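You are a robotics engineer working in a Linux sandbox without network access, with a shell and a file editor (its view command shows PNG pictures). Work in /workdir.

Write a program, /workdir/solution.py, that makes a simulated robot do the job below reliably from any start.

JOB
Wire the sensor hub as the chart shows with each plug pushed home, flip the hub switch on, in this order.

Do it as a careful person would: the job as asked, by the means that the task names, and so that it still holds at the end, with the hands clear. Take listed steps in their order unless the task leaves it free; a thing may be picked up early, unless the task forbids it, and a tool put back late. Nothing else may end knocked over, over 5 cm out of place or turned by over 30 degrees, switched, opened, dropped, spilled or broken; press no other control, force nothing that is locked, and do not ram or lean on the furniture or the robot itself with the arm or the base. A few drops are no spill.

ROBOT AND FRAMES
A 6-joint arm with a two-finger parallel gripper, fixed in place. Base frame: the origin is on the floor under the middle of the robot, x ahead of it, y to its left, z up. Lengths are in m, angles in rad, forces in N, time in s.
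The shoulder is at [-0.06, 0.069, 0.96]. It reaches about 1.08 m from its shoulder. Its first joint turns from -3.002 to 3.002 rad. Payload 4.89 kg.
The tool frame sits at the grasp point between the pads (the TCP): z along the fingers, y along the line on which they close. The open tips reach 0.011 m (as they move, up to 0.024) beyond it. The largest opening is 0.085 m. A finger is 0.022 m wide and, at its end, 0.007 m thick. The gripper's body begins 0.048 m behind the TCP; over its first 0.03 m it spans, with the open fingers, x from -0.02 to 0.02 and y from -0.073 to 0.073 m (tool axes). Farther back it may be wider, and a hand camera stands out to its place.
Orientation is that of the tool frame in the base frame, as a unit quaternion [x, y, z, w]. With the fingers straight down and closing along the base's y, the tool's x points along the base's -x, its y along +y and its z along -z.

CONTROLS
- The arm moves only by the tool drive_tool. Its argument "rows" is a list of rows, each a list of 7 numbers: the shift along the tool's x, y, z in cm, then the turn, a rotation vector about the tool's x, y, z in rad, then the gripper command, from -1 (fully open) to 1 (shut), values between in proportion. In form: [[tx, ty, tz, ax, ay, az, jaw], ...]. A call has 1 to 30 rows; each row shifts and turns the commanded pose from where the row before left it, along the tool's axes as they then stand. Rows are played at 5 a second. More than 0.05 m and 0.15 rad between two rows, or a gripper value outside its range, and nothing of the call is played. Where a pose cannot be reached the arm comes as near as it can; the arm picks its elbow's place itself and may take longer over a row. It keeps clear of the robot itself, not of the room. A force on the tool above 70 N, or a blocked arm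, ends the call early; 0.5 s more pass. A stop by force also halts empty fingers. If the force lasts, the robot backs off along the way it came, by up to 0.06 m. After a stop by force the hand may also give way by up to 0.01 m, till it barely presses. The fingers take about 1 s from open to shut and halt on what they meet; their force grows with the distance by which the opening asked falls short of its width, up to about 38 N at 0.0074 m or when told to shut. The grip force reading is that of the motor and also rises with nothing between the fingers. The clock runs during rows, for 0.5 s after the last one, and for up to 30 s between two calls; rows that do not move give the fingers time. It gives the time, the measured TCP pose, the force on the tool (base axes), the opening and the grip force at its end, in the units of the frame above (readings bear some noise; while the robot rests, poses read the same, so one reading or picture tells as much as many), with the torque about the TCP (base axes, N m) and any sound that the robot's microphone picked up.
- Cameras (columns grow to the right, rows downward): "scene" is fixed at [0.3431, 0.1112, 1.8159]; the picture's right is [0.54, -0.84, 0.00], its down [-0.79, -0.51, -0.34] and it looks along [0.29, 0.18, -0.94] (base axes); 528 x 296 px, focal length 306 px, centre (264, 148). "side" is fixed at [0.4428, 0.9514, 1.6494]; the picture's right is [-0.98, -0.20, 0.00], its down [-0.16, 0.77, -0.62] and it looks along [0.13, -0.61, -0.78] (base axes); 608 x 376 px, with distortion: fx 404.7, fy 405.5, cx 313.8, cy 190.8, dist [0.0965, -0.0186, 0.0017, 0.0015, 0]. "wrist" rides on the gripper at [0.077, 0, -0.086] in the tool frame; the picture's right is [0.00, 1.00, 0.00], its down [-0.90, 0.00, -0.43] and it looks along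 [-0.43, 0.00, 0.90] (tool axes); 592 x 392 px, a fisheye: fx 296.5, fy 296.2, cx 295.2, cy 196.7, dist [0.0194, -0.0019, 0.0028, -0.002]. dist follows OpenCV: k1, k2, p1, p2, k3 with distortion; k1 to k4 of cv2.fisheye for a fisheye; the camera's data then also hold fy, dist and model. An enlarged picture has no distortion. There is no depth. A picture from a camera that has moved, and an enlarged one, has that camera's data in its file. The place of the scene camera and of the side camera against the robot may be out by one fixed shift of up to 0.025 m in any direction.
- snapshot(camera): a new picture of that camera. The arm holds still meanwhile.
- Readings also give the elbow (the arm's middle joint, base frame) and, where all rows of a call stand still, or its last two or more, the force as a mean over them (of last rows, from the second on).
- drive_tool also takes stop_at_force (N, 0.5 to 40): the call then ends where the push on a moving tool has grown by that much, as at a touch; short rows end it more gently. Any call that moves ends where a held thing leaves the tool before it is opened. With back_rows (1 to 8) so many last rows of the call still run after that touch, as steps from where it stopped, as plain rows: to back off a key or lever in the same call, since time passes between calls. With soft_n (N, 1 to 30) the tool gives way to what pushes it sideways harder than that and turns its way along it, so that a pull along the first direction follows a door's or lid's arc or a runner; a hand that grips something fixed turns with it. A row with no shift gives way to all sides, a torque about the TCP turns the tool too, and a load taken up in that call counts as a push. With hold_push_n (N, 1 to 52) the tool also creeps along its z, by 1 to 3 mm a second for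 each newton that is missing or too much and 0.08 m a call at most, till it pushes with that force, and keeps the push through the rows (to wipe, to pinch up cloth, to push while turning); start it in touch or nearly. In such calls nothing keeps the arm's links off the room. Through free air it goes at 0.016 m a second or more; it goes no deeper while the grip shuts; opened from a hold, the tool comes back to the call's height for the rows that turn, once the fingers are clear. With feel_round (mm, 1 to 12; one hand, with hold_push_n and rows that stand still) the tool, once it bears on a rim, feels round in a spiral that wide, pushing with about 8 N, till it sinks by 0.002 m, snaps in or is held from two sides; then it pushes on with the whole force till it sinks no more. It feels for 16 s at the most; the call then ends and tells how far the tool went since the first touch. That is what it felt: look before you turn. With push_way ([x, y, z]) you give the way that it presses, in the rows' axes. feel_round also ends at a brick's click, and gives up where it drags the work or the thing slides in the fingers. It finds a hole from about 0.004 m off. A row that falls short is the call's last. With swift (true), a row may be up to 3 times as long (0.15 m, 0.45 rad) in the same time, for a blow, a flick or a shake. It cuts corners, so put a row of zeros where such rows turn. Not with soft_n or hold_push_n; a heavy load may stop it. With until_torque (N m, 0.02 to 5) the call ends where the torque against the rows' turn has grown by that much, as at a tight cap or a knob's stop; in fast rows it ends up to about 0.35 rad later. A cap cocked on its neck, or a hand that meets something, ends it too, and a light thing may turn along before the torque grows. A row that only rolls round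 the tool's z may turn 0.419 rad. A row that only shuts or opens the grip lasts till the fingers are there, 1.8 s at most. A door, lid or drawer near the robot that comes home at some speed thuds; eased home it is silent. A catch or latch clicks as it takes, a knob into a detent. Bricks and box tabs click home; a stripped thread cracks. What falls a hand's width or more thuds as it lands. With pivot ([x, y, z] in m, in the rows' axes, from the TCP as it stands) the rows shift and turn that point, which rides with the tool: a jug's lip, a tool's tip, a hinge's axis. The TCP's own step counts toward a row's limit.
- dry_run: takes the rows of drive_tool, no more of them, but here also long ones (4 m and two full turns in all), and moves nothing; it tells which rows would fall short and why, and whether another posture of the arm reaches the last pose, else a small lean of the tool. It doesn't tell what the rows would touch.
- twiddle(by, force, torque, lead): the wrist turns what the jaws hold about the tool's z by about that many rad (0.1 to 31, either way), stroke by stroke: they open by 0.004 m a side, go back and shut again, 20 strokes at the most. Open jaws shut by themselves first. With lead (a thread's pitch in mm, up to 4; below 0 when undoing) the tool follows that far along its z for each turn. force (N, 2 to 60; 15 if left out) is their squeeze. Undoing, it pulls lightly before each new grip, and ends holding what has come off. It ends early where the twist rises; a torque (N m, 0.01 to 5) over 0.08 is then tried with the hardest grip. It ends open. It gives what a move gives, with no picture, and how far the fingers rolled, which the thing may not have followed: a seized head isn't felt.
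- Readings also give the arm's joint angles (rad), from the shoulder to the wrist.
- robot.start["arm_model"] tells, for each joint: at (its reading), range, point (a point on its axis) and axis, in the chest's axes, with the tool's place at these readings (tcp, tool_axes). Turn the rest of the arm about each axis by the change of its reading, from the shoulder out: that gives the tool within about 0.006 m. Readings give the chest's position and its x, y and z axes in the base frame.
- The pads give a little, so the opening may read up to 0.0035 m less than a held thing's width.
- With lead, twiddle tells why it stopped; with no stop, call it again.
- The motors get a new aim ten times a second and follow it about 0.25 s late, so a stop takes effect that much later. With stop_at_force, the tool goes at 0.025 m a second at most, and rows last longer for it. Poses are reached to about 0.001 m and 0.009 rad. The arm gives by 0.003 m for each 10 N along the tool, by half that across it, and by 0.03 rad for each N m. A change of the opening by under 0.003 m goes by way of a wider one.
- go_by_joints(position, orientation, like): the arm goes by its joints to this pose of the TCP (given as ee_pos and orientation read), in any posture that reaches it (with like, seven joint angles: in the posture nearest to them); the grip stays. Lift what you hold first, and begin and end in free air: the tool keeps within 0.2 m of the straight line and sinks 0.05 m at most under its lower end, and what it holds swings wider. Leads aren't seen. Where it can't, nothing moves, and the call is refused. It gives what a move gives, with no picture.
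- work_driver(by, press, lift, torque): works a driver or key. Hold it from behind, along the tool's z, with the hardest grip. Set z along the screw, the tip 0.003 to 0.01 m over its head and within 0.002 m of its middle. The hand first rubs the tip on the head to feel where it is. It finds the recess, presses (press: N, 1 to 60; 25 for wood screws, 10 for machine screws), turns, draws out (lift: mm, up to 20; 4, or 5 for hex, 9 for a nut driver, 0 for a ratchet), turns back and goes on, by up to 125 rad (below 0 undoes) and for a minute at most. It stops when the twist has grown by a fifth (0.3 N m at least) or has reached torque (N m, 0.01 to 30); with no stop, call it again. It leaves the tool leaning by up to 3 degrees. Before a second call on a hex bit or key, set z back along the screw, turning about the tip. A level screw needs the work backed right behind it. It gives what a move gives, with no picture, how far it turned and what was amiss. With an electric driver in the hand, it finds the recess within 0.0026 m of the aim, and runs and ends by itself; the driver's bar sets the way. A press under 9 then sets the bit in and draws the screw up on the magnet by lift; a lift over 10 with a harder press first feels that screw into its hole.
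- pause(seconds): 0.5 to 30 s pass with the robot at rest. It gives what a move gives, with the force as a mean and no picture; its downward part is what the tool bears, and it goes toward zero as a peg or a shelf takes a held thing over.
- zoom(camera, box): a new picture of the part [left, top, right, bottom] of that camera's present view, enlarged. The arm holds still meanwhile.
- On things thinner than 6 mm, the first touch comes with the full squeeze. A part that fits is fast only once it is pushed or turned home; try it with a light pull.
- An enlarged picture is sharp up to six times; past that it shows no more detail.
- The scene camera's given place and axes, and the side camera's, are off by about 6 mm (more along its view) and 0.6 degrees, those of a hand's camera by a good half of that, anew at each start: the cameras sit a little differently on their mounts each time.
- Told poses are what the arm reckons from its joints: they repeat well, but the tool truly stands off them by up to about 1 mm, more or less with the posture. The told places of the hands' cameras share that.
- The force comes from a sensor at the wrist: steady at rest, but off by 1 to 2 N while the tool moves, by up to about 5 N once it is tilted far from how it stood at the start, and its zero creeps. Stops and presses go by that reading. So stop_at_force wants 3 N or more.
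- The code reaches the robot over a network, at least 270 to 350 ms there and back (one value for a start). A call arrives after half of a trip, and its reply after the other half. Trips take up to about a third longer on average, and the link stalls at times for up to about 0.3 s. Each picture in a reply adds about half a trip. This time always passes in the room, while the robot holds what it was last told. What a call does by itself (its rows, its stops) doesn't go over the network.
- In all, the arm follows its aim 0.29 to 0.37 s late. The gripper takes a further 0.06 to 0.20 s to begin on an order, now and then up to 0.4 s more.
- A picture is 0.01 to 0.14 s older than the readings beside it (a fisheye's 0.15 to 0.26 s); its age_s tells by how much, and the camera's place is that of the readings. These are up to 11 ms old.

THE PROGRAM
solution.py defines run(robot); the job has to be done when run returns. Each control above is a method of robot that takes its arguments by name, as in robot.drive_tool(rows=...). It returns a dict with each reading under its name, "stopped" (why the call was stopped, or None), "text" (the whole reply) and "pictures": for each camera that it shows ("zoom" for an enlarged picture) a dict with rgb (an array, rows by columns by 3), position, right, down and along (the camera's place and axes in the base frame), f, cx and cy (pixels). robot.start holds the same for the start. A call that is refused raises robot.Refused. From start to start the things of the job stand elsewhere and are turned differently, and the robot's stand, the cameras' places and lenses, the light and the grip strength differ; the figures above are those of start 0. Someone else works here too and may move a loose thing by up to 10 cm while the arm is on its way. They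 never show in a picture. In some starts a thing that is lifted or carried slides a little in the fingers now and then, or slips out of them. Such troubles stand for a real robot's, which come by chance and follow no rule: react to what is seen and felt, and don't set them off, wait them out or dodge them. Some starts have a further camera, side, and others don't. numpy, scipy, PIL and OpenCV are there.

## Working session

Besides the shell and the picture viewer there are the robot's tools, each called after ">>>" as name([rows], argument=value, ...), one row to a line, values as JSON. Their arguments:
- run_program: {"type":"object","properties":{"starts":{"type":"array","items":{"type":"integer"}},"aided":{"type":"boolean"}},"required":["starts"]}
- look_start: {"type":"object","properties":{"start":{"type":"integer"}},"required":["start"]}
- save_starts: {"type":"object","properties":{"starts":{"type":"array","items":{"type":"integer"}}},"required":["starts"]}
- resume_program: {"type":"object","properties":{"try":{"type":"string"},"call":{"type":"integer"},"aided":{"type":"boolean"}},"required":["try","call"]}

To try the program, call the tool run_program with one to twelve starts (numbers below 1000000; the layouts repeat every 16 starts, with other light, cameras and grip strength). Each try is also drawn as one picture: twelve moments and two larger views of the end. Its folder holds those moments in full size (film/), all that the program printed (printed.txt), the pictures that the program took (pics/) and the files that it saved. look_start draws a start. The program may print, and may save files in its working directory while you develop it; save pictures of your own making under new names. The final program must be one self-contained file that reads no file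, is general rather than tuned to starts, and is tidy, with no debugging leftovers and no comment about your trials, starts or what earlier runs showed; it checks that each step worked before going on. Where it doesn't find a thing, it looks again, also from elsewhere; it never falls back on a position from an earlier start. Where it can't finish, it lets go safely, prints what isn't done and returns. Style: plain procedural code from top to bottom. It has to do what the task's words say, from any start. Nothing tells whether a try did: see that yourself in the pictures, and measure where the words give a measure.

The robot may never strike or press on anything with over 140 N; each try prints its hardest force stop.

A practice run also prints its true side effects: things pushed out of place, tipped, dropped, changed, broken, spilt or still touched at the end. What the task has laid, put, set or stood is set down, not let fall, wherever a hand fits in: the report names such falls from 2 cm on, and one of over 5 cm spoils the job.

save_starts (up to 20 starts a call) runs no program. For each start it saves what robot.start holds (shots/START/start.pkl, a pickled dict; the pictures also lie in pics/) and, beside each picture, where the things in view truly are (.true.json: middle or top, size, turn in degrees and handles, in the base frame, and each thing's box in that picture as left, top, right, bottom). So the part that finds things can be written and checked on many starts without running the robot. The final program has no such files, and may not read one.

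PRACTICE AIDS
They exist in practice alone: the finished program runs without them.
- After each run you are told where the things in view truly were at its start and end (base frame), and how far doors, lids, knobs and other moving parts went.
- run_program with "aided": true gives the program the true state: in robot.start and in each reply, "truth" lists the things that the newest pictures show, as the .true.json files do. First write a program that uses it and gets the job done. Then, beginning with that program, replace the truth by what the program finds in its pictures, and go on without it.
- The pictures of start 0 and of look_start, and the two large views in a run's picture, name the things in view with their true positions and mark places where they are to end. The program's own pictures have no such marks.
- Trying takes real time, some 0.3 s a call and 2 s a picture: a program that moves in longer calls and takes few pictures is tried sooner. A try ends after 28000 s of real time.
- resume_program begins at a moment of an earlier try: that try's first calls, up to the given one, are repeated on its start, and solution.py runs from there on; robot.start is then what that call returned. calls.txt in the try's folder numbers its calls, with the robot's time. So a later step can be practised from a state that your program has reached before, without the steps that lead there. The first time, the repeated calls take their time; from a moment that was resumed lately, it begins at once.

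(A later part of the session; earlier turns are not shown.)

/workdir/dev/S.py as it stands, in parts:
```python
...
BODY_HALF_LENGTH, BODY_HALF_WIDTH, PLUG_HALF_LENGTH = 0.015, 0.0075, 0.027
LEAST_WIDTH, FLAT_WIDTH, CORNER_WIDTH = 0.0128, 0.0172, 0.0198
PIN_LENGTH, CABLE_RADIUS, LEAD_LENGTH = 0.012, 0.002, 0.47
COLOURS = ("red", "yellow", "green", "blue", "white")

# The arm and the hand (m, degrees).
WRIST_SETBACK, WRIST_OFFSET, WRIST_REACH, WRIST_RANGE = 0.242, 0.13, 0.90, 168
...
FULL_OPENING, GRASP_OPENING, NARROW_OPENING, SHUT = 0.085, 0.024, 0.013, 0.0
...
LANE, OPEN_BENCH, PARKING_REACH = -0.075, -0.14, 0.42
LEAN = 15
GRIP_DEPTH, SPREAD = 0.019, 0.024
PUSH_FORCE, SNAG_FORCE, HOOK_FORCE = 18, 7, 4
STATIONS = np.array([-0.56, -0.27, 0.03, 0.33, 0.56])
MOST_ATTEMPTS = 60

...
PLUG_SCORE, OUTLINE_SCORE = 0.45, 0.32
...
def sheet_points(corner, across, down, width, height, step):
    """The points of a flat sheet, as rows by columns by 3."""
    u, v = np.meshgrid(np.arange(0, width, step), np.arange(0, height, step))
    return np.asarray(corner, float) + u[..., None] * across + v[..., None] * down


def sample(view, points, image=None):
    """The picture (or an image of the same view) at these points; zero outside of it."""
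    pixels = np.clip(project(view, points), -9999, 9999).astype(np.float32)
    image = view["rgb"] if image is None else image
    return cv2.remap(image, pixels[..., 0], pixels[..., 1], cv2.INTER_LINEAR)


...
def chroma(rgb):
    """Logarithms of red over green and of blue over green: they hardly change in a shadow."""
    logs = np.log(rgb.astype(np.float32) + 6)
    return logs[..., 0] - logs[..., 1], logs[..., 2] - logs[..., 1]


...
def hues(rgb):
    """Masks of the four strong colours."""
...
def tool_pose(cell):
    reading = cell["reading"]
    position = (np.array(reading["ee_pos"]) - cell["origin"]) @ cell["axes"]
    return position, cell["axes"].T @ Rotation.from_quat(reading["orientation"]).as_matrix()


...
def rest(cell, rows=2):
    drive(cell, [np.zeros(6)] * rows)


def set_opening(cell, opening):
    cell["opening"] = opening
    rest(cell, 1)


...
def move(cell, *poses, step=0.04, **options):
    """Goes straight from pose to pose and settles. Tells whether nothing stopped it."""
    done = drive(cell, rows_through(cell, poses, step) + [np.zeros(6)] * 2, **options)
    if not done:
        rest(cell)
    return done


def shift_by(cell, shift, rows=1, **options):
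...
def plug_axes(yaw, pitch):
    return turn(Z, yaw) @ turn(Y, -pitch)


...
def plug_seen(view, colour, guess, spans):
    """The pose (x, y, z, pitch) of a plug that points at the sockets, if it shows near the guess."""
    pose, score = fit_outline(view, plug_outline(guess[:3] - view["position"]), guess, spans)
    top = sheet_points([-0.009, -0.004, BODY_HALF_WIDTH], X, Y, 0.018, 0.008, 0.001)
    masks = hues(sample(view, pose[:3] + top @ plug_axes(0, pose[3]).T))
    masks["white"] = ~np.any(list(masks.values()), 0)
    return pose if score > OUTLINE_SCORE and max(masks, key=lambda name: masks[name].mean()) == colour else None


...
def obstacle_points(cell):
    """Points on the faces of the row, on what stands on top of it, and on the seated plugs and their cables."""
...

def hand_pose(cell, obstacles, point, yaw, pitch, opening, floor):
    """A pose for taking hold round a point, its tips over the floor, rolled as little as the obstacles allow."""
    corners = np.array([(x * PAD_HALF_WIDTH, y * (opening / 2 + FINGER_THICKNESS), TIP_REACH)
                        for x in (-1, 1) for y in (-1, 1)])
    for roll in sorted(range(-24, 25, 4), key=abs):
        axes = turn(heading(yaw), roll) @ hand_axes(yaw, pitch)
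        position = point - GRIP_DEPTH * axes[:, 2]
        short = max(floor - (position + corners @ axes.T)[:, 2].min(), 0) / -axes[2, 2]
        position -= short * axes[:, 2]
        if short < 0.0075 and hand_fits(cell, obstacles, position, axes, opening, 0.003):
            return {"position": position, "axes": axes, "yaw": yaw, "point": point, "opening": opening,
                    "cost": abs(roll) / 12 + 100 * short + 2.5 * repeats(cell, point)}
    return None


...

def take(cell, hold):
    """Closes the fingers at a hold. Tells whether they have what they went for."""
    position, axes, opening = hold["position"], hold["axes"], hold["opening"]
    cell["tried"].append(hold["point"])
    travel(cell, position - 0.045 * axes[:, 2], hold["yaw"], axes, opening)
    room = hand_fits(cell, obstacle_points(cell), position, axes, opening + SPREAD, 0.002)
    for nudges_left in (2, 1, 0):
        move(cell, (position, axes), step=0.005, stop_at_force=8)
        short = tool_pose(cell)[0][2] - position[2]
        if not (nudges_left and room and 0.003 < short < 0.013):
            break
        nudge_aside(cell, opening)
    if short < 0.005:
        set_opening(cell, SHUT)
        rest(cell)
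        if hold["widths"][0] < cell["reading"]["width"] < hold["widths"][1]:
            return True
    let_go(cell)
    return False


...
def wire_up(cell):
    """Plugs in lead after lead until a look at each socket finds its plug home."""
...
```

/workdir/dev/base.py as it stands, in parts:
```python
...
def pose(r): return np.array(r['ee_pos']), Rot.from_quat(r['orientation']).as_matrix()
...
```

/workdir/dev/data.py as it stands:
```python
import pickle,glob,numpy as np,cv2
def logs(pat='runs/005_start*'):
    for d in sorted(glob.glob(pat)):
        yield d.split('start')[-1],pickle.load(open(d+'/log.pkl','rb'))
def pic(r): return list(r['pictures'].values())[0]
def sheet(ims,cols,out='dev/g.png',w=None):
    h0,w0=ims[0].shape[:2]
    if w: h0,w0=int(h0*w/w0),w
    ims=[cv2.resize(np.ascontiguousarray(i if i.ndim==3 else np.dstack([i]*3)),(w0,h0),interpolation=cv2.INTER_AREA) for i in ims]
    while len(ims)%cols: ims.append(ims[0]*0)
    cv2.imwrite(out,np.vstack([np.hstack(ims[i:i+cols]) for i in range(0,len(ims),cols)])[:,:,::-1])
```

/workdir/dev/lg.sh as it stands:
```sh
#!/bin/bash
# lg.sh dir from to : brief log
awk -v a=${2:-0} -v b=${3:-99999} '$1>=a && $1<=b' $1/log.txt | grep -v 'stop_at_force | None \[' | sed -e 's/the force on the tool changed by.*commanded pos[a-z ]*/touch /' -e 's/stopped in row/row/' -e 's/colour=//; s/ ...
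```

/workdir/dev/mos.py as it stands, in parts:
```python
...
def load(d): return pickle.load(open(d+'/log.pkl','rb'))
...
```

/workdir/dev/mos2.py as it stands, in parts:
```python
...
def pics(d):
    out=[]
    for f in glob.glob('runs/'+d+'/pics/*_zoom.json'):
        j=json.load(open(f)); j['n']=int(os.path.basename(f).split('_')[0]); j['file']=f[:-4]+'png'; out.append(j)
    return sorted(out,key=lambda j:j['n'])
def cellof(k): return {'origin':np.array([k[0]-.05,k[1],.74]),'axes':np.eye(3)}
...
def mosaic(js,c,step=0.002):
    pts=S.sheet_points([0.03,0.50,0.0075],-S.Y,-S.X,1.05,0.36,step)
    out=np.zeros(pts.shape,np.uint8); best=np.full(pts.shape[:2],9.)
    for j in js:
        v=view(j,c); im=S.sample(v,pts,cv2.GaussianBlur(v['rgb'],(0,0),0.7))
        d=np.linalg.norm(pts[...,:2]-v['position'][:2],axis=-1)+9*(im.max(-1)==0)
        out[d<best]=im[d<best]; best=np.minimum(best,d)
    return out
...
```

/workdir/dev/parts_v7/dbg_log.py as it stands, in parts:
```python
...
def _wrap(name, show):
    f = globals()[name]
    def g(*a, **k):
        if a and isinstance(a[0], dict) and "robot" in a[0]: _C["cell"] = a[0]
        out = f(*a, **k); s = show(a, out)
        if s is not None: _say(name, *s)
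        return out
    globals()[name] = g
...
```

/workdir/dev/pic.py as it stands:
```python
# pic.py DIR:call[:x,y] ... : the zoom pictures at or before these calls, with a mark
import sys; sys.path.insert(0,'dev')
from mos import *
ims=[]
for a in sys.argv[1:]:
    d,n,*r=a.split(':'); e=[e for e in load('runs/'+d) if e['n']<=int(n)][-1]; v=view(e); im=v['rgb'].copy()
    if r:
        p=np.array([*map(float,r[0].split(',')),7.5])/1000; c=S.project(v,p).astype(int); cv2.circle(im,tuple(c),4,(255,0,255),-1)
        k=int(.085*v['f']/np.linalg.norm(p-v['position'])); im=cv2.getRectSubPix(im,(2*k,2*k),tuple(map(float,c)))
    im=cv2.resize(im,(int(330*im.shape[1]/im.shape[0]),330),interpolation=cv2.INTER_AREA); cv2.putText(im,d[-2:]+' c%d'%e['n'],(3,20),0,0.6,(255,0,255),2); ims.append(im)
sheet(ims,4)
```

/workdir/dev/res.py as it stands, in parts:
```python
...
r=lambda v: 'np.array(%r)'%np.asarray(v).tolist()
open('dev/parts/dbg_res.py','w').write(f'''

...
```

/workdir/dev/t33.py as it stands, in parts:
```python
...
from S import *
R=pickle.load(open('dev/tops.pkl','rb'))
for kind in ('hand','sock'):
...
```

>>> resume_program(try="024_start144", call=849)

```text
start 144: the program ran to its end; ended at 2164 s after 73 calls; force stops 0; side effects: none; picture: runs/026_start144/film.png
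truly, at the start (base frame, m): green lead middle [0.673, 0.043, 0.743]; green plug middle [0.712, 0.175, 0.747], turned 64.0 degrees; green plug middle [0.748, 0.159, 0.747], turned 67.0 degrees; yellow lead middle [0.568, 0.032, 0.743]; yellow plug middle [0.582, 0.17, 0.747], turned 68.0 degrees; yellow plug middle [0.62, 0.16, 0.747], turned 77.0 degrees; blue lead middle [0.686, 0.695, 0.743]; blue plug middle [0.614, 0.578, 0.747], turned 67.0 degrees; blue plug middle [0.651, 0.562, 0.747], turned 74.0 degrees; red lead middle [0.736, 0.61, 0.743]; red plug middle [0.707, 0.475, 0.747], turned 93.0 degrees; red plug middle [0.747, 0.472, 0.747], turned 85.0 degrees; white lead middle [0.627, 0.32, 0.743]; white plug middle [0.589, 0.452, 0.747], turned 97.0 degrees; white plug middle [0.628, 0.457, 0.747], turned 99.0 degrees; hub switch middle [0.84, 0.285, 0.823], turned to 0.0 degrees (shut 0.0, open 90.0)
truly, at the end (base frame, m): green lead middle [0.661, 0.448, 0.756]; green plug middle [0.772, 0.599, 0.78], turned -73.0 degrees; green plug middle [0.775, 0.31, 0.78], turned 43.0 degrees; yellow lead middle [0.642, 0.471, 0.757]; yellow plug middle [0.775, 0.52, 0.779], turned 12.0 degrees; yellow plug middle [0.775, 0.43, 0.78], turned 50.0 degrees; blue lead middle [0.588, 0.202, 0.751]; blue plug middle [0.775, 0.18, 0.78], turned 151.0 degrees; blue plug middle [0.608, 0.323, 0.751], turned -77.0 degrees; red lead middle [0.646, 0.188, 0.76]; red plug middle [0.775, 0.1, 0.78], turned -162.0 degrees; red plug middle [0.775, 0.27, 0.78], turned 81.0 degrees; white lead middle [0.675, 0.186, 0.761]; white plug middle [0.775, 0.35, 0.78], turned 73.0 degrees; white plug middle [0.775, 0.02, 0.78], turned 117.0 degrees; hub switch middle [0.84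, 0.285, 0.823], turned to 0.0 degrees (shut 0.0, open 90.0)
truly, parts that move: hub switch turns from 0 (shut) to 90 (open) degrees: 0 at the start, 0 to 0 on the way, 0 at the end
plugged 9 setbacks ['blue', 'blue', 'blue', 'blue'] t 2163.4
```

```bash
cd /workdir && cut -c1-250 runs/026_start144/log.txt
```

```text
2023.2 c6   survey b(-177,-11,20;0.88)
2023.2 c6   next_plug blue [-177.0 -11.3] 0.103 110
2029.9 c10  close_look {colour=blue middle=[-175.9 -10.5 9.8] yaw=18.9 pitch=1.5 score=0.872} err None
2036.8 c12        stop_at_force | None [-183.6 -13.2 28.2] F -0 -0 -0 w 24.0
2043.6 c16        stop_at_force | None [-194.7 -17.5 66.7] F -0 -0 -1 w 24.3
2045.0 c17  take False {yaw=18.9 point=[-178.8 -11.4 9.7] cost=0.040 ready=True lean=15.0 way=1} tilt 16 w 21.1
2049.3 c18        stop_at_force | None [-194.7 -17.2 139.9] F -0 -0 -1 w 24.3
2060.5 c24  survey b(-177,-13,16;0.88)
2060.5 c24  next_plug blue [-176.7 -13.3] 0.103 110
2067.4 c28  close_look {colour=blue middle=[-175.7 -11.8 10.3] yaw=17.8 pitch=1.2 score=0.877} err None
2074.1 c30        stop_at_force | None [-185.6 -14.9 28.9] F -1 -0 -0 w 24.0
2081.6 c34        stop_at_force | None [-196.1 -18.8 66.8] F -0 -0 -0 w 24.8
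2083.0 c35  take False {yaw=17.8 point=[-181.4 -13.7 10.2] cost=2.4 ready=True lean=15.0 way=1} tilt 16 w 21.1
2087.3 c36        stop_at_force | None [-196.2 -18.5 140.9] F -0 -0 -0 w 24.8
2098.0 c42  survey b(-177,-15,16;0.87)
2098.0 c42  next_plug blue [-176.7 -14.6] 0.103 110
2105.1 c46  close_look {colour=blue middle=[-175.1 -12.5 10.2] yaw=17.0 pitch=1.7 score=0.883} err None
2111.8 c48        stop_at_force | None [-179.9 -14.8 28.2] F -0 -0 -0 w 23.7
2118.7 c52        stop_at_force | None [-190.5 -17.6 66.7] F -0 -0 -0 w 24.3
2120.1 c53  take False {yaw=17.0 point=[-175.1 -12.5 10.2] cost=4.3 ready=True lean=15.0 way=1} tilt 17 w 20.8
2124.4 c54        stop_at_force | None [-190.6 -17.7 140.3] F -0 -0 -1 w 24.3
2135.3 c60  survey b(-174,-15,16;0.88)
2135.3 c60  next_plug blue [-174.0 -15.3] 0.103 110
2142.1 c64  close_look {colour=blue middle=[-173.1 -14.5 9.8] yaw=15.5 pitch=1.4 score=0.878} err None
2148.9 c66        stop_at_force | None [-227.9 -30.8 24.8] F -0 -2 3 w 24.0
2152.0 c68  take True {yaw=15.5 point=[-228.3 -29.8 2.0] cost=5.0 ready=False way=0} tilt 0 w 2.9
2156.0 c69        stop_at_force | None [-236.8 19.7 45.4] F -0 -1 -1 w 2.9
2158.2 c70        stop_at_force | None [-236.6 19.7 27.4] F -0 -1 -0 w 2.9
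2162.1 c72        stop_at_force | None [-236.8 19.6 67.7] F -0 -1 -1 w 12.0
2163.4 c73  lay_out [-236.7 19.6 67.6]
```

```bash
cd /workdir && cat > dev/t34.py <<'E'
import glob,re
for f in sorted(glob.glob('runs/0[012]*/log.txt')):
    L=open(f).read().splitlines()
    for i,l in enumerate(L):
        m=re.search(r' take (True|False) .*way=(-?1).* w ([\d.]+)$',l)
        if m and float(m[3])>16.2:
            nxt=next((x for x in L[i+1:] if re.search(' plug_in | take |lay_out',x)),'')
            fo=[x for x in L[i+1:i+12] if 'fit_outline' in x][:1]
            cl=[x for x in L[max(0,i-12):i] if 'close_look' in x][-1:]
            z=re.search(r'middle=\[\S+ \S+ (\S+)\]',cl[0])[1] if cl and 'middle' in cl[0] else ''
            print(f[5:-8],l.split()[1],m[1],'R' if 'ready=True' in l else '-',m[3],'z',z,'|',' '.join(nxt.split()[2:5])[:20] if m[1]=='True' else '', ' '.join(fo[0].split()[3:8]) if fo and m[1]=='True' and 'plug_in' in nxt else '')
E
python3 dev/t34.py
```

```text
009_start50 c198 False R 26.7 z 8.7 |  
009_start53 c311 False R 26.8 z 9.9 |  
011_start70 c259 False R 26.4 z 10.4 |  
011_start71 c583 False - 27.2 z 8.2 |  
011_start71 c742 False R 24.4 z 14.9 |  
011_start71 c759 False R 24.4 z 15.7 |  
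011_start71 c776 False - 24.4 z 15.1 |  
011_start71 c793 False - 24.4 z 15.0 |  
011_start71 c810 False R 24.4 z 14.8 |  
011_start71 c827 False R 24.4 z 15.4 |  
011_start71 c844 False R 24.4 z 15.1 |  
011_start71 c861 False - 24.4 z 15.5 |  
011_start71 c878 False - 24.4 z 15.4 |  
011_start73 c185 True R 16.4 z 7.5 | plug_in red True ([-55.6 -179.4 34.5 0.8] 0.547)
011_start73 c292 False R 27.6 z 7.5 |  
011_start73 c308 False - 27.3 z 7.5 |  
011_start73 c384 False R 27.3 z 7.5 |  
011_start76 c263 False R 27.2 z 11.0 |  
011_start79 c93 True R 16.5 z 7.5 | plug_in green False ([-56.2 25.9 35.9 0.0] 0.542)
011_start79 c368 False R 27.3 z 7.5 |  
011_start79 c384 False R 26.5 z 7.5 |  
011_start79 c400 False R 27.5 z 7.5 |  
011_start79 c416 False R 27.3 z 7.5 |  
011_start79 c432 False - 26.7 z 7.5 |  
011_start79 c468 False R 26.7 z 7.5 |  
011_start81 c385 False R 24.4 z 13.5 |  
011_start81 c496 False - 24.1 z 47.1 |  
014_start83 c115 False R 27.1 z 8.8 |  
014_start83 c132 False R 26.9 z 8.7 |  
014_start83 c149 False R 27.6 z 8.1 |  
014_start83 c166 False R 27.1 z 8.1 |  
014_start83 c183 False - 26.9 z 9.0 |  
014_start83 c200 False - 26.9 z 8.6 |  
014_start83 c217 False R 26.9 z 8.6 |  
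014_start83 c255 False R 27.1 z 8.6 |  
014_start83 c272 False R 26.9 z 8.0 |  
014_start83 c289 False R 27.1 z 8.2 |  
014_start83 c475 False - 27.6 z 12.1 |  
014_start84 c133 False R 26.6 z 8.6 |  
014_start84 c150 False R 27.4 z 8.9 |  
014_start84 c167 False - 27.4 z 8.5 |  
014_start84 c184 False - 26.3 z 7.9 |  
014_start84 c201 False - 27.4 z 8.8 |  
014_start84 c343 False - 27.4 z 10.8 |  
014_start84 c360 False R 27.4 z 7.5 |  
014_start85 c320 True R 16.5 z 9.0 | plug_in blue True ([-44.9 100.1 38.5 14.0] 0.532)
014_start89 c353 False - 27.2 z 10.8 |  
014_start89 c370 False R 27.2 z 9.9 |  
014_start89 c440 False - 26.9 z 10.2 |  
014_start92 c152 False R 27.5 z 9.5 |  
014_start92 c169 False R 27.2 z 9.2 |  
014_start92 c255 False R 27.2 z 11.0 |  
014_start92 c272 False R 27.2 z 11.1 |  
014_start92 c311 False R 26.7 z 7.6 |  
014_start92 c328 False R 26.7 z 8.2 |  
014_start93 c133 False R 27.6 z 7.5 |  
014_start93 c150 False R 27.2 z 7.5 |  
014_start93 c186 False - 27.2 z 7.5 |  
014_start93 c356 False - 27.6 z 10.0 |  
014_start95 c436 False R 24.4 z 12.5 |  
014_start95 c454 False R 24.4 z 12.0 |  
014_start95 c472 False R 24.9 z 12.0 |  
014_start95 c490 False R 24.9 z 12.1 |  
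014_start95 c508 False R 24.9 z 13.1 |  
014_start95 c526 False - 24.4 z 12.6 |  
014_start95 c544 False R 24.9 z 11.9 |  
014_start95 c579 False R 24.4 z 11.7 |  
014_start95 c597 False R 24.9 z 12.5 |  
014_start95 c615 False R 24.9 z 11.9 |  
014_start95 c633 False R 24.9 z 12.0 |  
014_start95 c651 False R 24.9 z 12.2 |  
014_start95 c669 False R 24.9 z 12.1 |  
014_start95 c687 False - 24.4 z 12.0 |  
014_start95 c705 False R 24.9 z 11.9 |  
014_start95 c757 False R 24.9 z 11.8 |  
014_start95 c775 False - 24.9 z 12.3 |  
014_start95 c793 False - 24.4 z 11.7 |  
014_start95 c811 False - 24.4 z 12.2 |  
017_start99 c391 True R 19.6 z 17.7 | plug_in blue True ([-56.1 98.9 32.4 -11.2] 0.566)
019_start112 c398 False R 21.1 z 9.0 |  
019_start127 c144 True R 16.7 z 7.5 | plug_in green True ([-53.8 22.0 33.6 0.8] 0.505)
026_start144 c17 False R 21.1 z 9.8 |  
026_start144 c35 False R 21.1 z 10.3 |  
026_start144 c53 False R 20.8 z 10.2 |  
```

```bash
cd /workdir && python3 dev/mos2.py 024_start154:0.79,0.135:0:1100:2 && cp dev/g.png dev/g1.png && python3 dev/mos2.py 024_start150:0.89,0.235:0:1100:2
```

```text
024_start154 25 surveys [129, 155, 191, 383, 408, 443, 473, 494, 599, 631, 655, 676, 705, 729, 751, 776, 797, 821, 839, 858, 876, 903, 923, 996, 1021]
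024_start150 22 surveys [120, 201, 228, 253, 280, 302, 374, 397, 423, 447, 488, 518, 545, 582, 607, 631, 656, 678, 699, 722, 747, 772]
```

View /workdir/dev/g1.png

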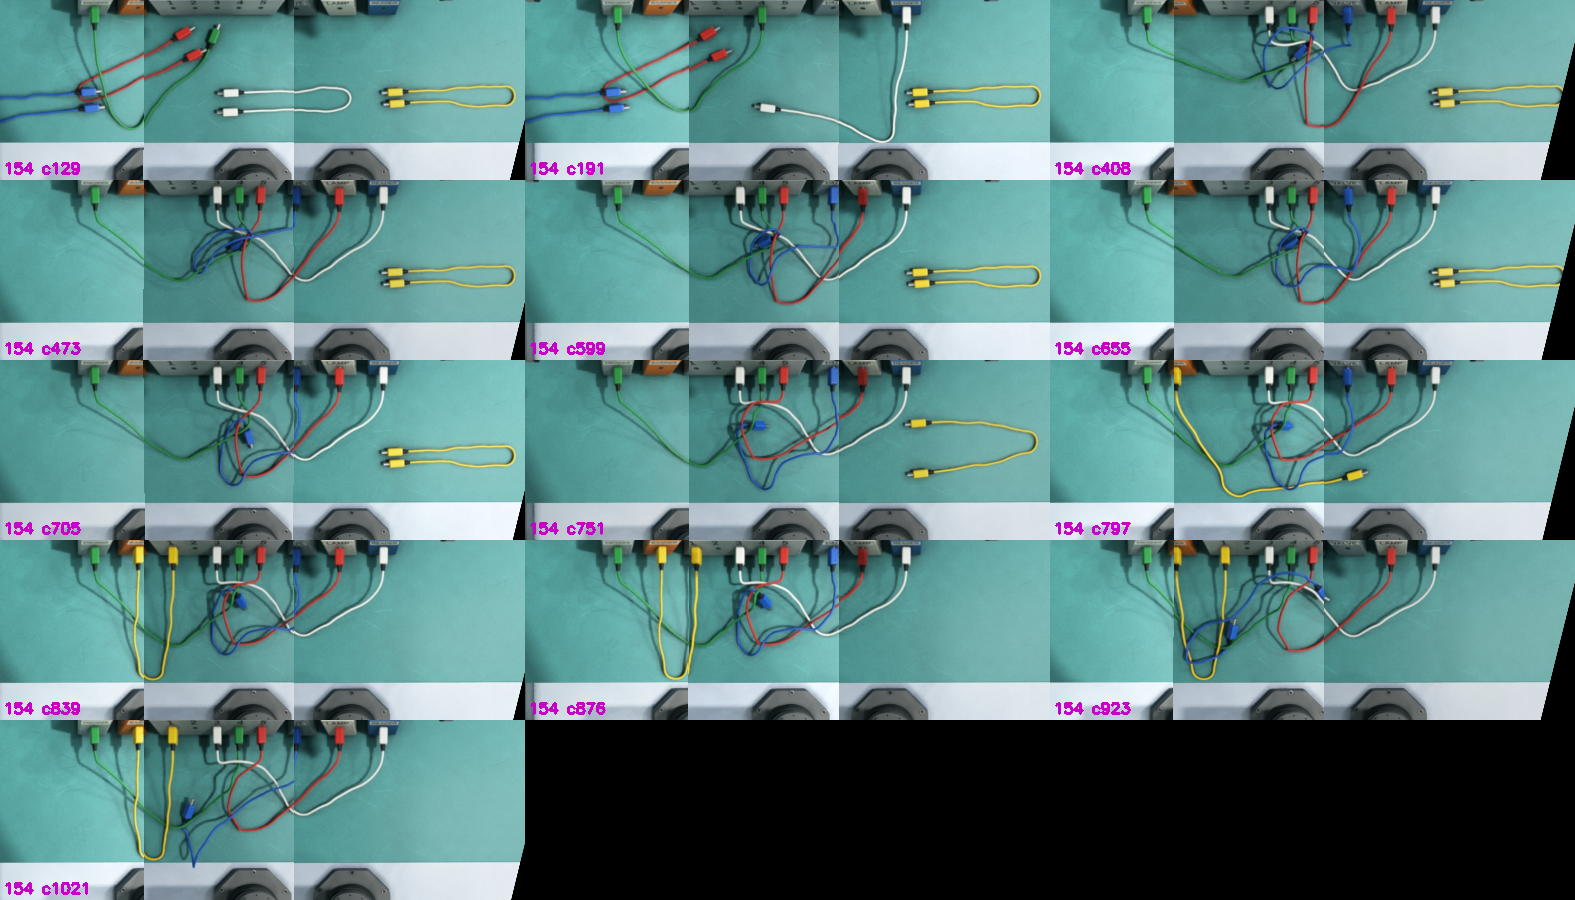

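View /workdir/dev/g.png

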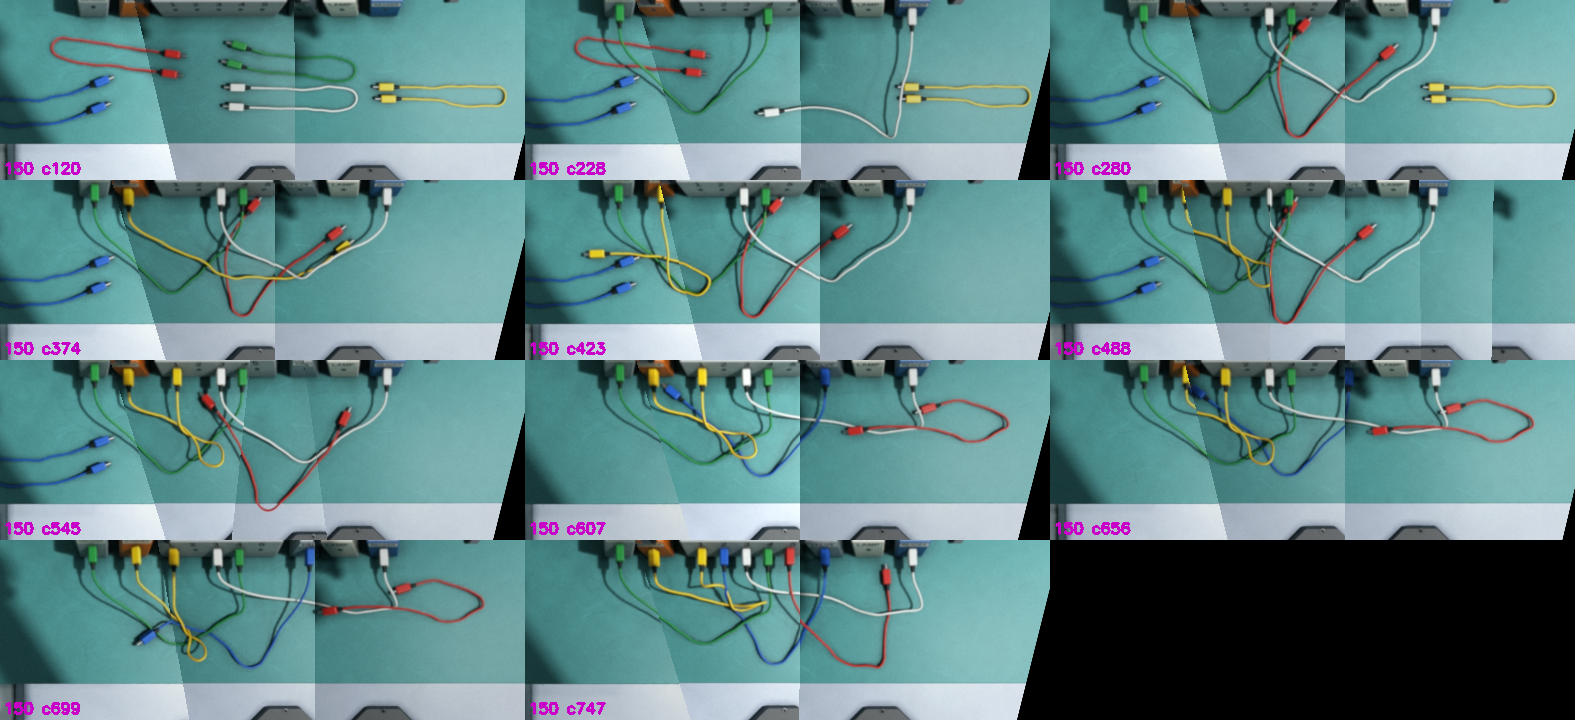

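```bash
cd /workdir && cat dev/ed.py && cat > dev/e40.py <<'E'
import sys; sys.path.insert(0,'dev')
def sub(f,a,b):
    s=open('dev/parts/'+f).read(); assert s.count(a)==1,(f,a,s.count(a)); open('dev/parts/'+f,'w').write(s.replace(a,b))
sub('p0.py','LEAST_WIDTH, FLAT_WIDTH, CORNER_WIDTH = 0.0128, 0.0172, 0.0198','LEAST_WIDTH, FLAT_WIDTH, CORNER_WIDTH, DIAGONAL_WIDTH = 0.0128, 0.0172, 0.0198, 0.0225')
sub('p0.py','''COLOURS = ("red", "yellow", "green", "blue", "white")
''','''COLOURS = ("red", "yellow", "green", "blue", "white")
PLUG_CHROMAS = np.array([(1.0, -0.1), (0.1, -1.1), (-0.95, -0.6), (-0.65, 0.55), (0.0, 0.0)])
''')
sub('p0.py','LEAN = 15\n','LEAN, SLANT = 15, 20\n')
sub('p0.py','MOST_ATTEMPTS = 60','MOST_ATTEMPTS = 80')
sub('p3.py','''    top = sheet_points([-0.009, -0.004, BODY_HALF_WIDTH], X, Y, 0.018, 0.008, 0.001)
    masks = hues(sample(view, pose[:3] + top @ plug_axes(0, pose[3]).T))
    masks["white"] = ~np.any(list(masks.values()), 0)
    return pose if score > OUTLINE_SCORE and max(masks, key=lambda name: masks[name].mean()) == colour else None
''','''    top = sheet_points([-0.013, -0.004, BODY_HALF_WIDTH], X, Y, 0.026, 0.008, 0.001)
    tint = chroma(sample(view, pose[:3] + top @ plug_axes(0, pose[3]).T).mean((0, 1)))
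    nearest = COLOURS[np.linalg.norm(PLUG_CHROMAS - tint, axis=1).argmin()]
    return pose if score > OUTLINE_SCORE and nearest == colour else None
''')
sub('p4.py','''def hand_pose(cell, obstacles, point, yaw, pitch, opening, floor):
    """A pose for taking hold round a point, its tips over the floor, rolled as little as the obstacles allow."""''',
'''def hand_pose(cell, obstacles, point, yaw, pitch, opening, floor, slant=0):
    """A pose for taking hold round a point, its tips over the floor, rolled as near to a slant as there is room for."""''')
sub('p4.py','for roll in sorted(range(-24, 25, 4), key=abs):','for roll in sorted(range(-24, 25, 4), key=lambda roll: abs(abs(roll) - slant)):')
sub('p4.py','''            return {"position": position, "axes": axes, "yaw": yaw, "point": point, "opening": opening,
                    "cost"''','''            return {"position": position, "axes": axes, "yaw": yaw, "pitch": pitch, "point": point,
                    "opening": opening, "cost"''')
sub('p4.py','''def take(cell, hold):''','''def square_up(cell, hold):
    """Grips a plug that stands on its edge anew, from a slant, which rolls it flat between the pads."""
    opening = GRASP_OPENING + 0.003
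    slanted = hand_pose(cell, obstacle_points(cell), hold["point"], hold["yaw"], hold["pitch"], opening, 0.001, SLANT)
    if slanted:
        set_opening(cell, opening)
        move(cell, (slanted["position"], slanted["axes"]), step=0.005, stop_at_force=8)
        set_opening(cell, SHUT)
        rest(cell)


def take(cell, hold):''')
sub('p4.py','''        rest(cell)
        if hold["widths"][0] <''','''        rest(cell)
        if hold.get("way") and CORNER_WIDTH < cell["reading"]["width"] < DIAGONAL_WIDTH:
            square_up(cell, hold)
        if hold["widths"][0] <''')
E
python3 dev/e40.py && cat >> dev/parts/dbg_log.py <<'E'
_wrap("square_up", lambda a, o: [tool_pose(a[0])[0], a[0]["reading"]["width"] * 1000])
E
cat > dev/body1.py <<'E'
    cell["plugged"] = {y: c for c, w in cell["wiring"].items() for y in w if not (c == "blue" and y > 0)}
    globals()["MOST_ATTEMPTS"] = 4
    try: wire_up(cell)
    except Trouble: pass
E
python3 dev/res.py 025_start144 400 dev/body1.py >/dev/null; cat > dev/t35.py <<'E'
import sys,pickle; sys.path.insert(0,'dev')
from S import *
R=[r for r in pickle.load(open('dev/tops.pkl','rb')) if r[4]>OUTLINE_SCORE]
out=[]
for r in R:
    d=np.linalg.norm(PLUG_CHROMAS-chroma(r[5].mean((0,1))),axis=1); k=COLOURS.index(r[3]); out.append((round(float(np.delete(d,k).min()-d[k]),2),r[0][5:],r[1],r[3]))
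print(len(out),sorted(out)[:6])
E
python3 dev/t35.py
```

```text
import re
def sub(path, old, new, count=1):
    path = '/workdir/dev/parts/' + path
    s = open(path).read()
    assert old in s, (path, old[:60])
    open(path, 'w').write(s.replace(old, new, count))
def swap(path, name, new):
    path = '/workdir/dev/parts/' + path
    s = open(path).read()
    m = re.search(r'^def %s\(.*?(?=^def |^# -----|\Z)' % name, s, re.S | re.M)
    assert m, name
    tail = '' if m.end() == len(s) else '\n\n'
    open(path, 'w').write(s[:m.start()] + (new.strip('\n') + '\n' + tail if new else '') + s[m.end():])
1035 [(0.14, '017_start107', 445, 'blue'), (0.29, '014_start85', 275, 'yellow'), (0.34, '014_start83', 602, 'yellow'), (0.36, '019_start127', 399, 'yellow'), (0.4, '017_start105', 417, 'yellow'), (0.44, '017_start100', 424, 'yellow')]
```

>>> resume_program(try="024_start144", call=849)

```text
start 144: the program ran to its end; ended at 2122 s after 58 calls; force stops 0; side effects: none; picture: runs/027_start144/film.png
truly, at the start (base frame, m): green lead middle [0.673, 0.043, 0.743]; green plug middle [0.712, 0.175, 0.747], turned 64.0 degrees; green plug middle [0.748, 0.159, 0.747], turned 67.0 degrees; yellow lead middle [0.568, 0.032, 0.743]; yellow plug middle [0.582, 0.17, 0.747], turned 68.0 degrees; yellow plug middle [0.62, 0.16, 0.747], turned 77.0 degrees; blue lead middle [0.686, 0.695, 0.743]; blue plug middle [0.614, 0.578, 0.747], turned 67.0 degrees; blue plug middle [0.651, 0.562, 0.747], turned 74.0 degrees; red lead middle [0.736, 0.61, 0.743]; red plug middle [0.707, 0.475, 0.747], turned 93.0 degrees; red plug middle [0.747, 0.472, 0.747], turned 85.0 degrees; white lead middle [0.627, 0.32, 0.743]; white plug middle [0.589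, 0.452, 0.747], turned 97.0 degrees; white plug middle [0.628, 0.457, 0.747], turned 99.0 degrees; hub switch middle [0.84, 0.285, 0.823], turned to 0.0 degrees (shut 0.0, open 90.0)
truly, at the end (base frame, m): green lead middle [0.663, 0.449, 0.756]; green plug middle [0.775, 0.6, 0.78], turned 122.0 degrees; green plug middle [0.775, 0.31, 0.78], turned 43.0 degrees; yellow lead middle [0.642, 0.471, 0.757]; yellow plug middle [0.775, 0.52, 0.779], turned 12.0 degrees; yellow plug middle [0.775, 0.43, 0.78], turned 50.0 degrees; blue lead middle [0.651, 0.288, 0.76]; blue plug middle [0.775, 0.18, 0.78], turned 151.0 degrees; blue plug middle [0.775, 0.39, 0.78], turned -91.0 degrees; red lead middle [0.646, 0.188, 0.759]; red plug middle [0.775, 0.1, 0.78], turned -166.0 degrees; red plug middle [0.775, 0.27, 0.78], turned 83.0 degrees; white lead middle [0.675, 0.186, 0.761]; white plug middle [0.775, 0.35, 0.78], turned 73.0 degrees; white plug middle [0.775, 0.02, 0.78], turned 115.0 degrees; hub switch middle [0.84, 0.285, 0.823], turned to 0.0 degrees (shut 0.0, open 90.0)
truly, parts that move: hub switch turns from 0 (shut) to 90 (open) degrees: 0 at the start, 0 to 0 on the way, 0 at the end
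plugged 10 setbacks [] t 2121.4
```

```bash
cd /workdir && dev/lg.sh runs/027_start144 0 9999 200 | head -16; python3 - <<'E'
import sys,pickle; sys.path.insert(0,'dev')
from S import *
R=[r for r in pickle.load(open('dev/tops.pkl','rb')) if r[4]>OUTLINE_SCORE]
for r in R:
    d=np.linalg.norm(PLUG_CHROMAS-chroma(r[5].mean((0,1))),axis=1); k=COLOURS.index(r[3])
    if np.delete(d,k).min()-d[k]<0.4: print(r[:4],r[5].mean((0,1)).round(),np.round(chroma(r[5].mean((0,1))),2))
E
python3 dev/pic.py 017_start107:445 014_start85:275 014_start83:602 019_start127:399
```

```text
2023.1 c6   survey b(-177,-10,20;0.87)
2023.1 c6   next_plug blue [-177.3 -10.4] 0.103 110
2029.8 c10  close_look {blue [-175.8 -10.7 10.7] yaw=18.8 pitch=1.4 score=0.881} err None
2045.7 c18  square_up [-187.7 -7.1 33.4] 16.0
2045.7 c18  take True {yaw=18.8 pitch=16.4 point=[-178.7 -11.7 10.6] cost=0.040 ready=True lean=15.0 way=1} tilt 16 w 16.0
2057.4 c21  fit_outline ([-53.5 101.1 33.7 -2.0] 0.520) rel [1.5 -1.6 -6.3 -2.0] err None
2057.4 c21  hole_seen [0.0 -0.6 0.3]
2064.5 c23        stop_at_force | row 8: touch : snap [-25.5 104.5 65.5] F -4 1 1 w 15.7
2070.2 c26  plug_in blue True
2076.7 c29  fit_outline ([-14.6 -266.9 40.0 0.0] 0.459) rel [5.4 0.4 0.0 0.0] err None
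2079.2 c31  fit_outline ([-14.4 -187.3 40.0 0.0] 0.535) rel [5.6 0.2 0.0 0.0] err None
2081.8 c33  fit_outline ([-14.6 -107.7 40.0 0.0] 0.490) rel [5.4 -0.4 0.0 0.0] err None
2084.4 c35  fit_outline ([-14.8 -17.6 40.0 0.0] 0.545) rel [5.2 -0.4 0.0 0.0] err None
2086.9 c37  fit_outline ([-14.8 22.5 40.0 0.0] 0.512) rel [5.2 -0.2 0.0 0.0] err None
2089.3 c39  fit_outline ([-14.4 62.3 40.0 0.0] 0.436) rel [5.6 -0.6 0.0 0.0] err None
2091.6 c41  fit_outline ([-14.6 103.3 40.0 0.0] 0.468) rel [5.4 0.6 0.0 0.0] err None
('runs/014_start83', 602, 'hand', 'yellow') [87. 78. 35.] [ 0.1  -0.71]
('runs/014_start85', 275, 'hand', 'yellow') [158. 153.  73.] [ 0.03 -0.7 ]
('runs/017_start107', 445, 'hand', 'blue') [ 77. 116. 160.] [-0.39  0.31]
('runs/019_start127', 399, 'sock', 'yellow') [254. 255. 119.] [-0.   -0.74]
```

View /workdir/dev/g.png

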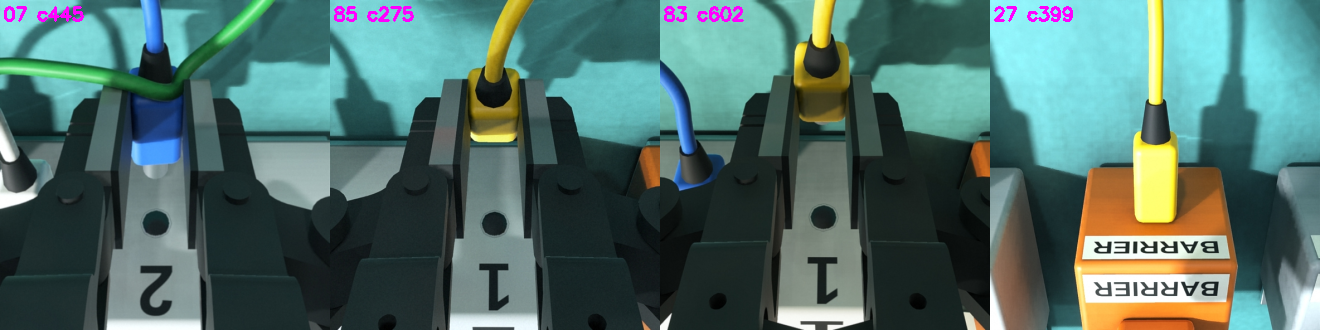

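```bash
cd /workdir && python3 - <<'E'
import sys; sys.path.insert(0,'dev')
from ed import *
sub('p0.py','[(1.0, -0.1), (0.1, -1.1), (-0.95, -0.6), (-0.65, 0.55), (0.0, 0.0)]','[(0.9, -0.1), (0.1, -0.9), (-0.85, -0.55), (-0.55, 0.5), (0.0, 0.0)]')
E
dev/mk.sh dbg_log; python3 dev/t35.py; cat > dev/t36.py <<'E'
import sys; sys.path.insert(0,'dev')
from mos2 import *
P=[j for j in pics('024_start154') if 185<=j['n']<=410]; c=cellof([.79,.135])
G=[];cur=[]
for j in P:
    su=abs(j['f']-317.9)<15
    if su and (not cur or j['n']-cur[-1]['n']<=3): cur.append(j); continue
    if cur: G.append(cur)
    cur=[j] if su else []
if cur: G.append(cur)
ims=[]
for g in G:
    m=mosaic(g,c); cv2.putText(m,'c%d (%d)'%(g[-1]['n'],len(g)),(3,173),0,0.5,(200,0,200),2); ims.append(m)
sheet(ims,3)
E
python3 dev/t36.py
```

```text
1035 [(0.24, '017_start107', 445, 'blue'), (0.48, '014_start85', 275, 'yellow'), (0.53, '022_start131', 137, 'white'), (0.53, '022_start131', 160, 'white'), (0.54, '014_start83', 602, 'yellow'), (0.54, '017_start105', 343, 'red')]
```

View /workdir/dev/g.png

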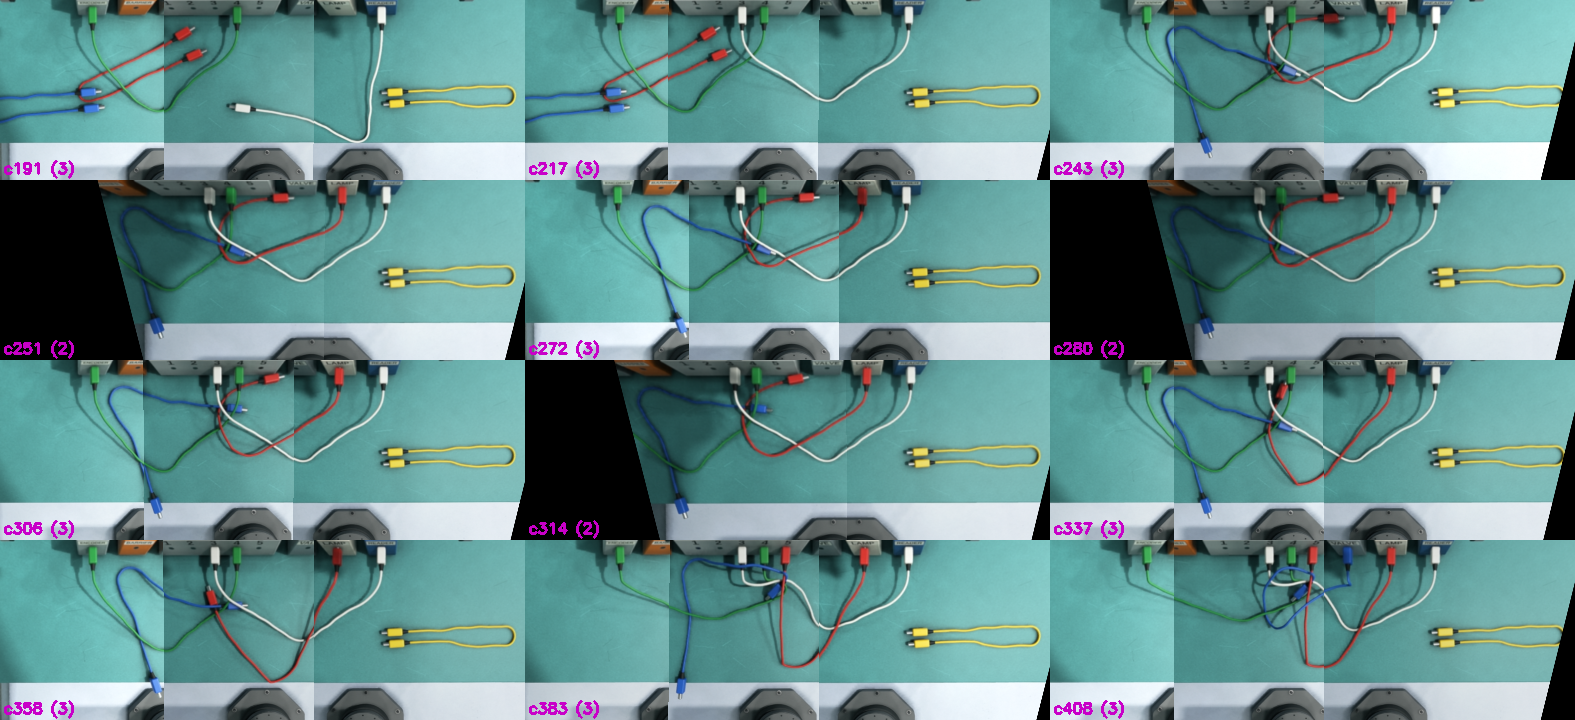

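```bash
cd /workdir && rm -rf dev/parts_v8 && mkdir dev/parts_v8 && cp dev/parts/p?.py dev/parts_v8/ && awk 'length>120' dev/S.py | head
```

```text
(no output)
```

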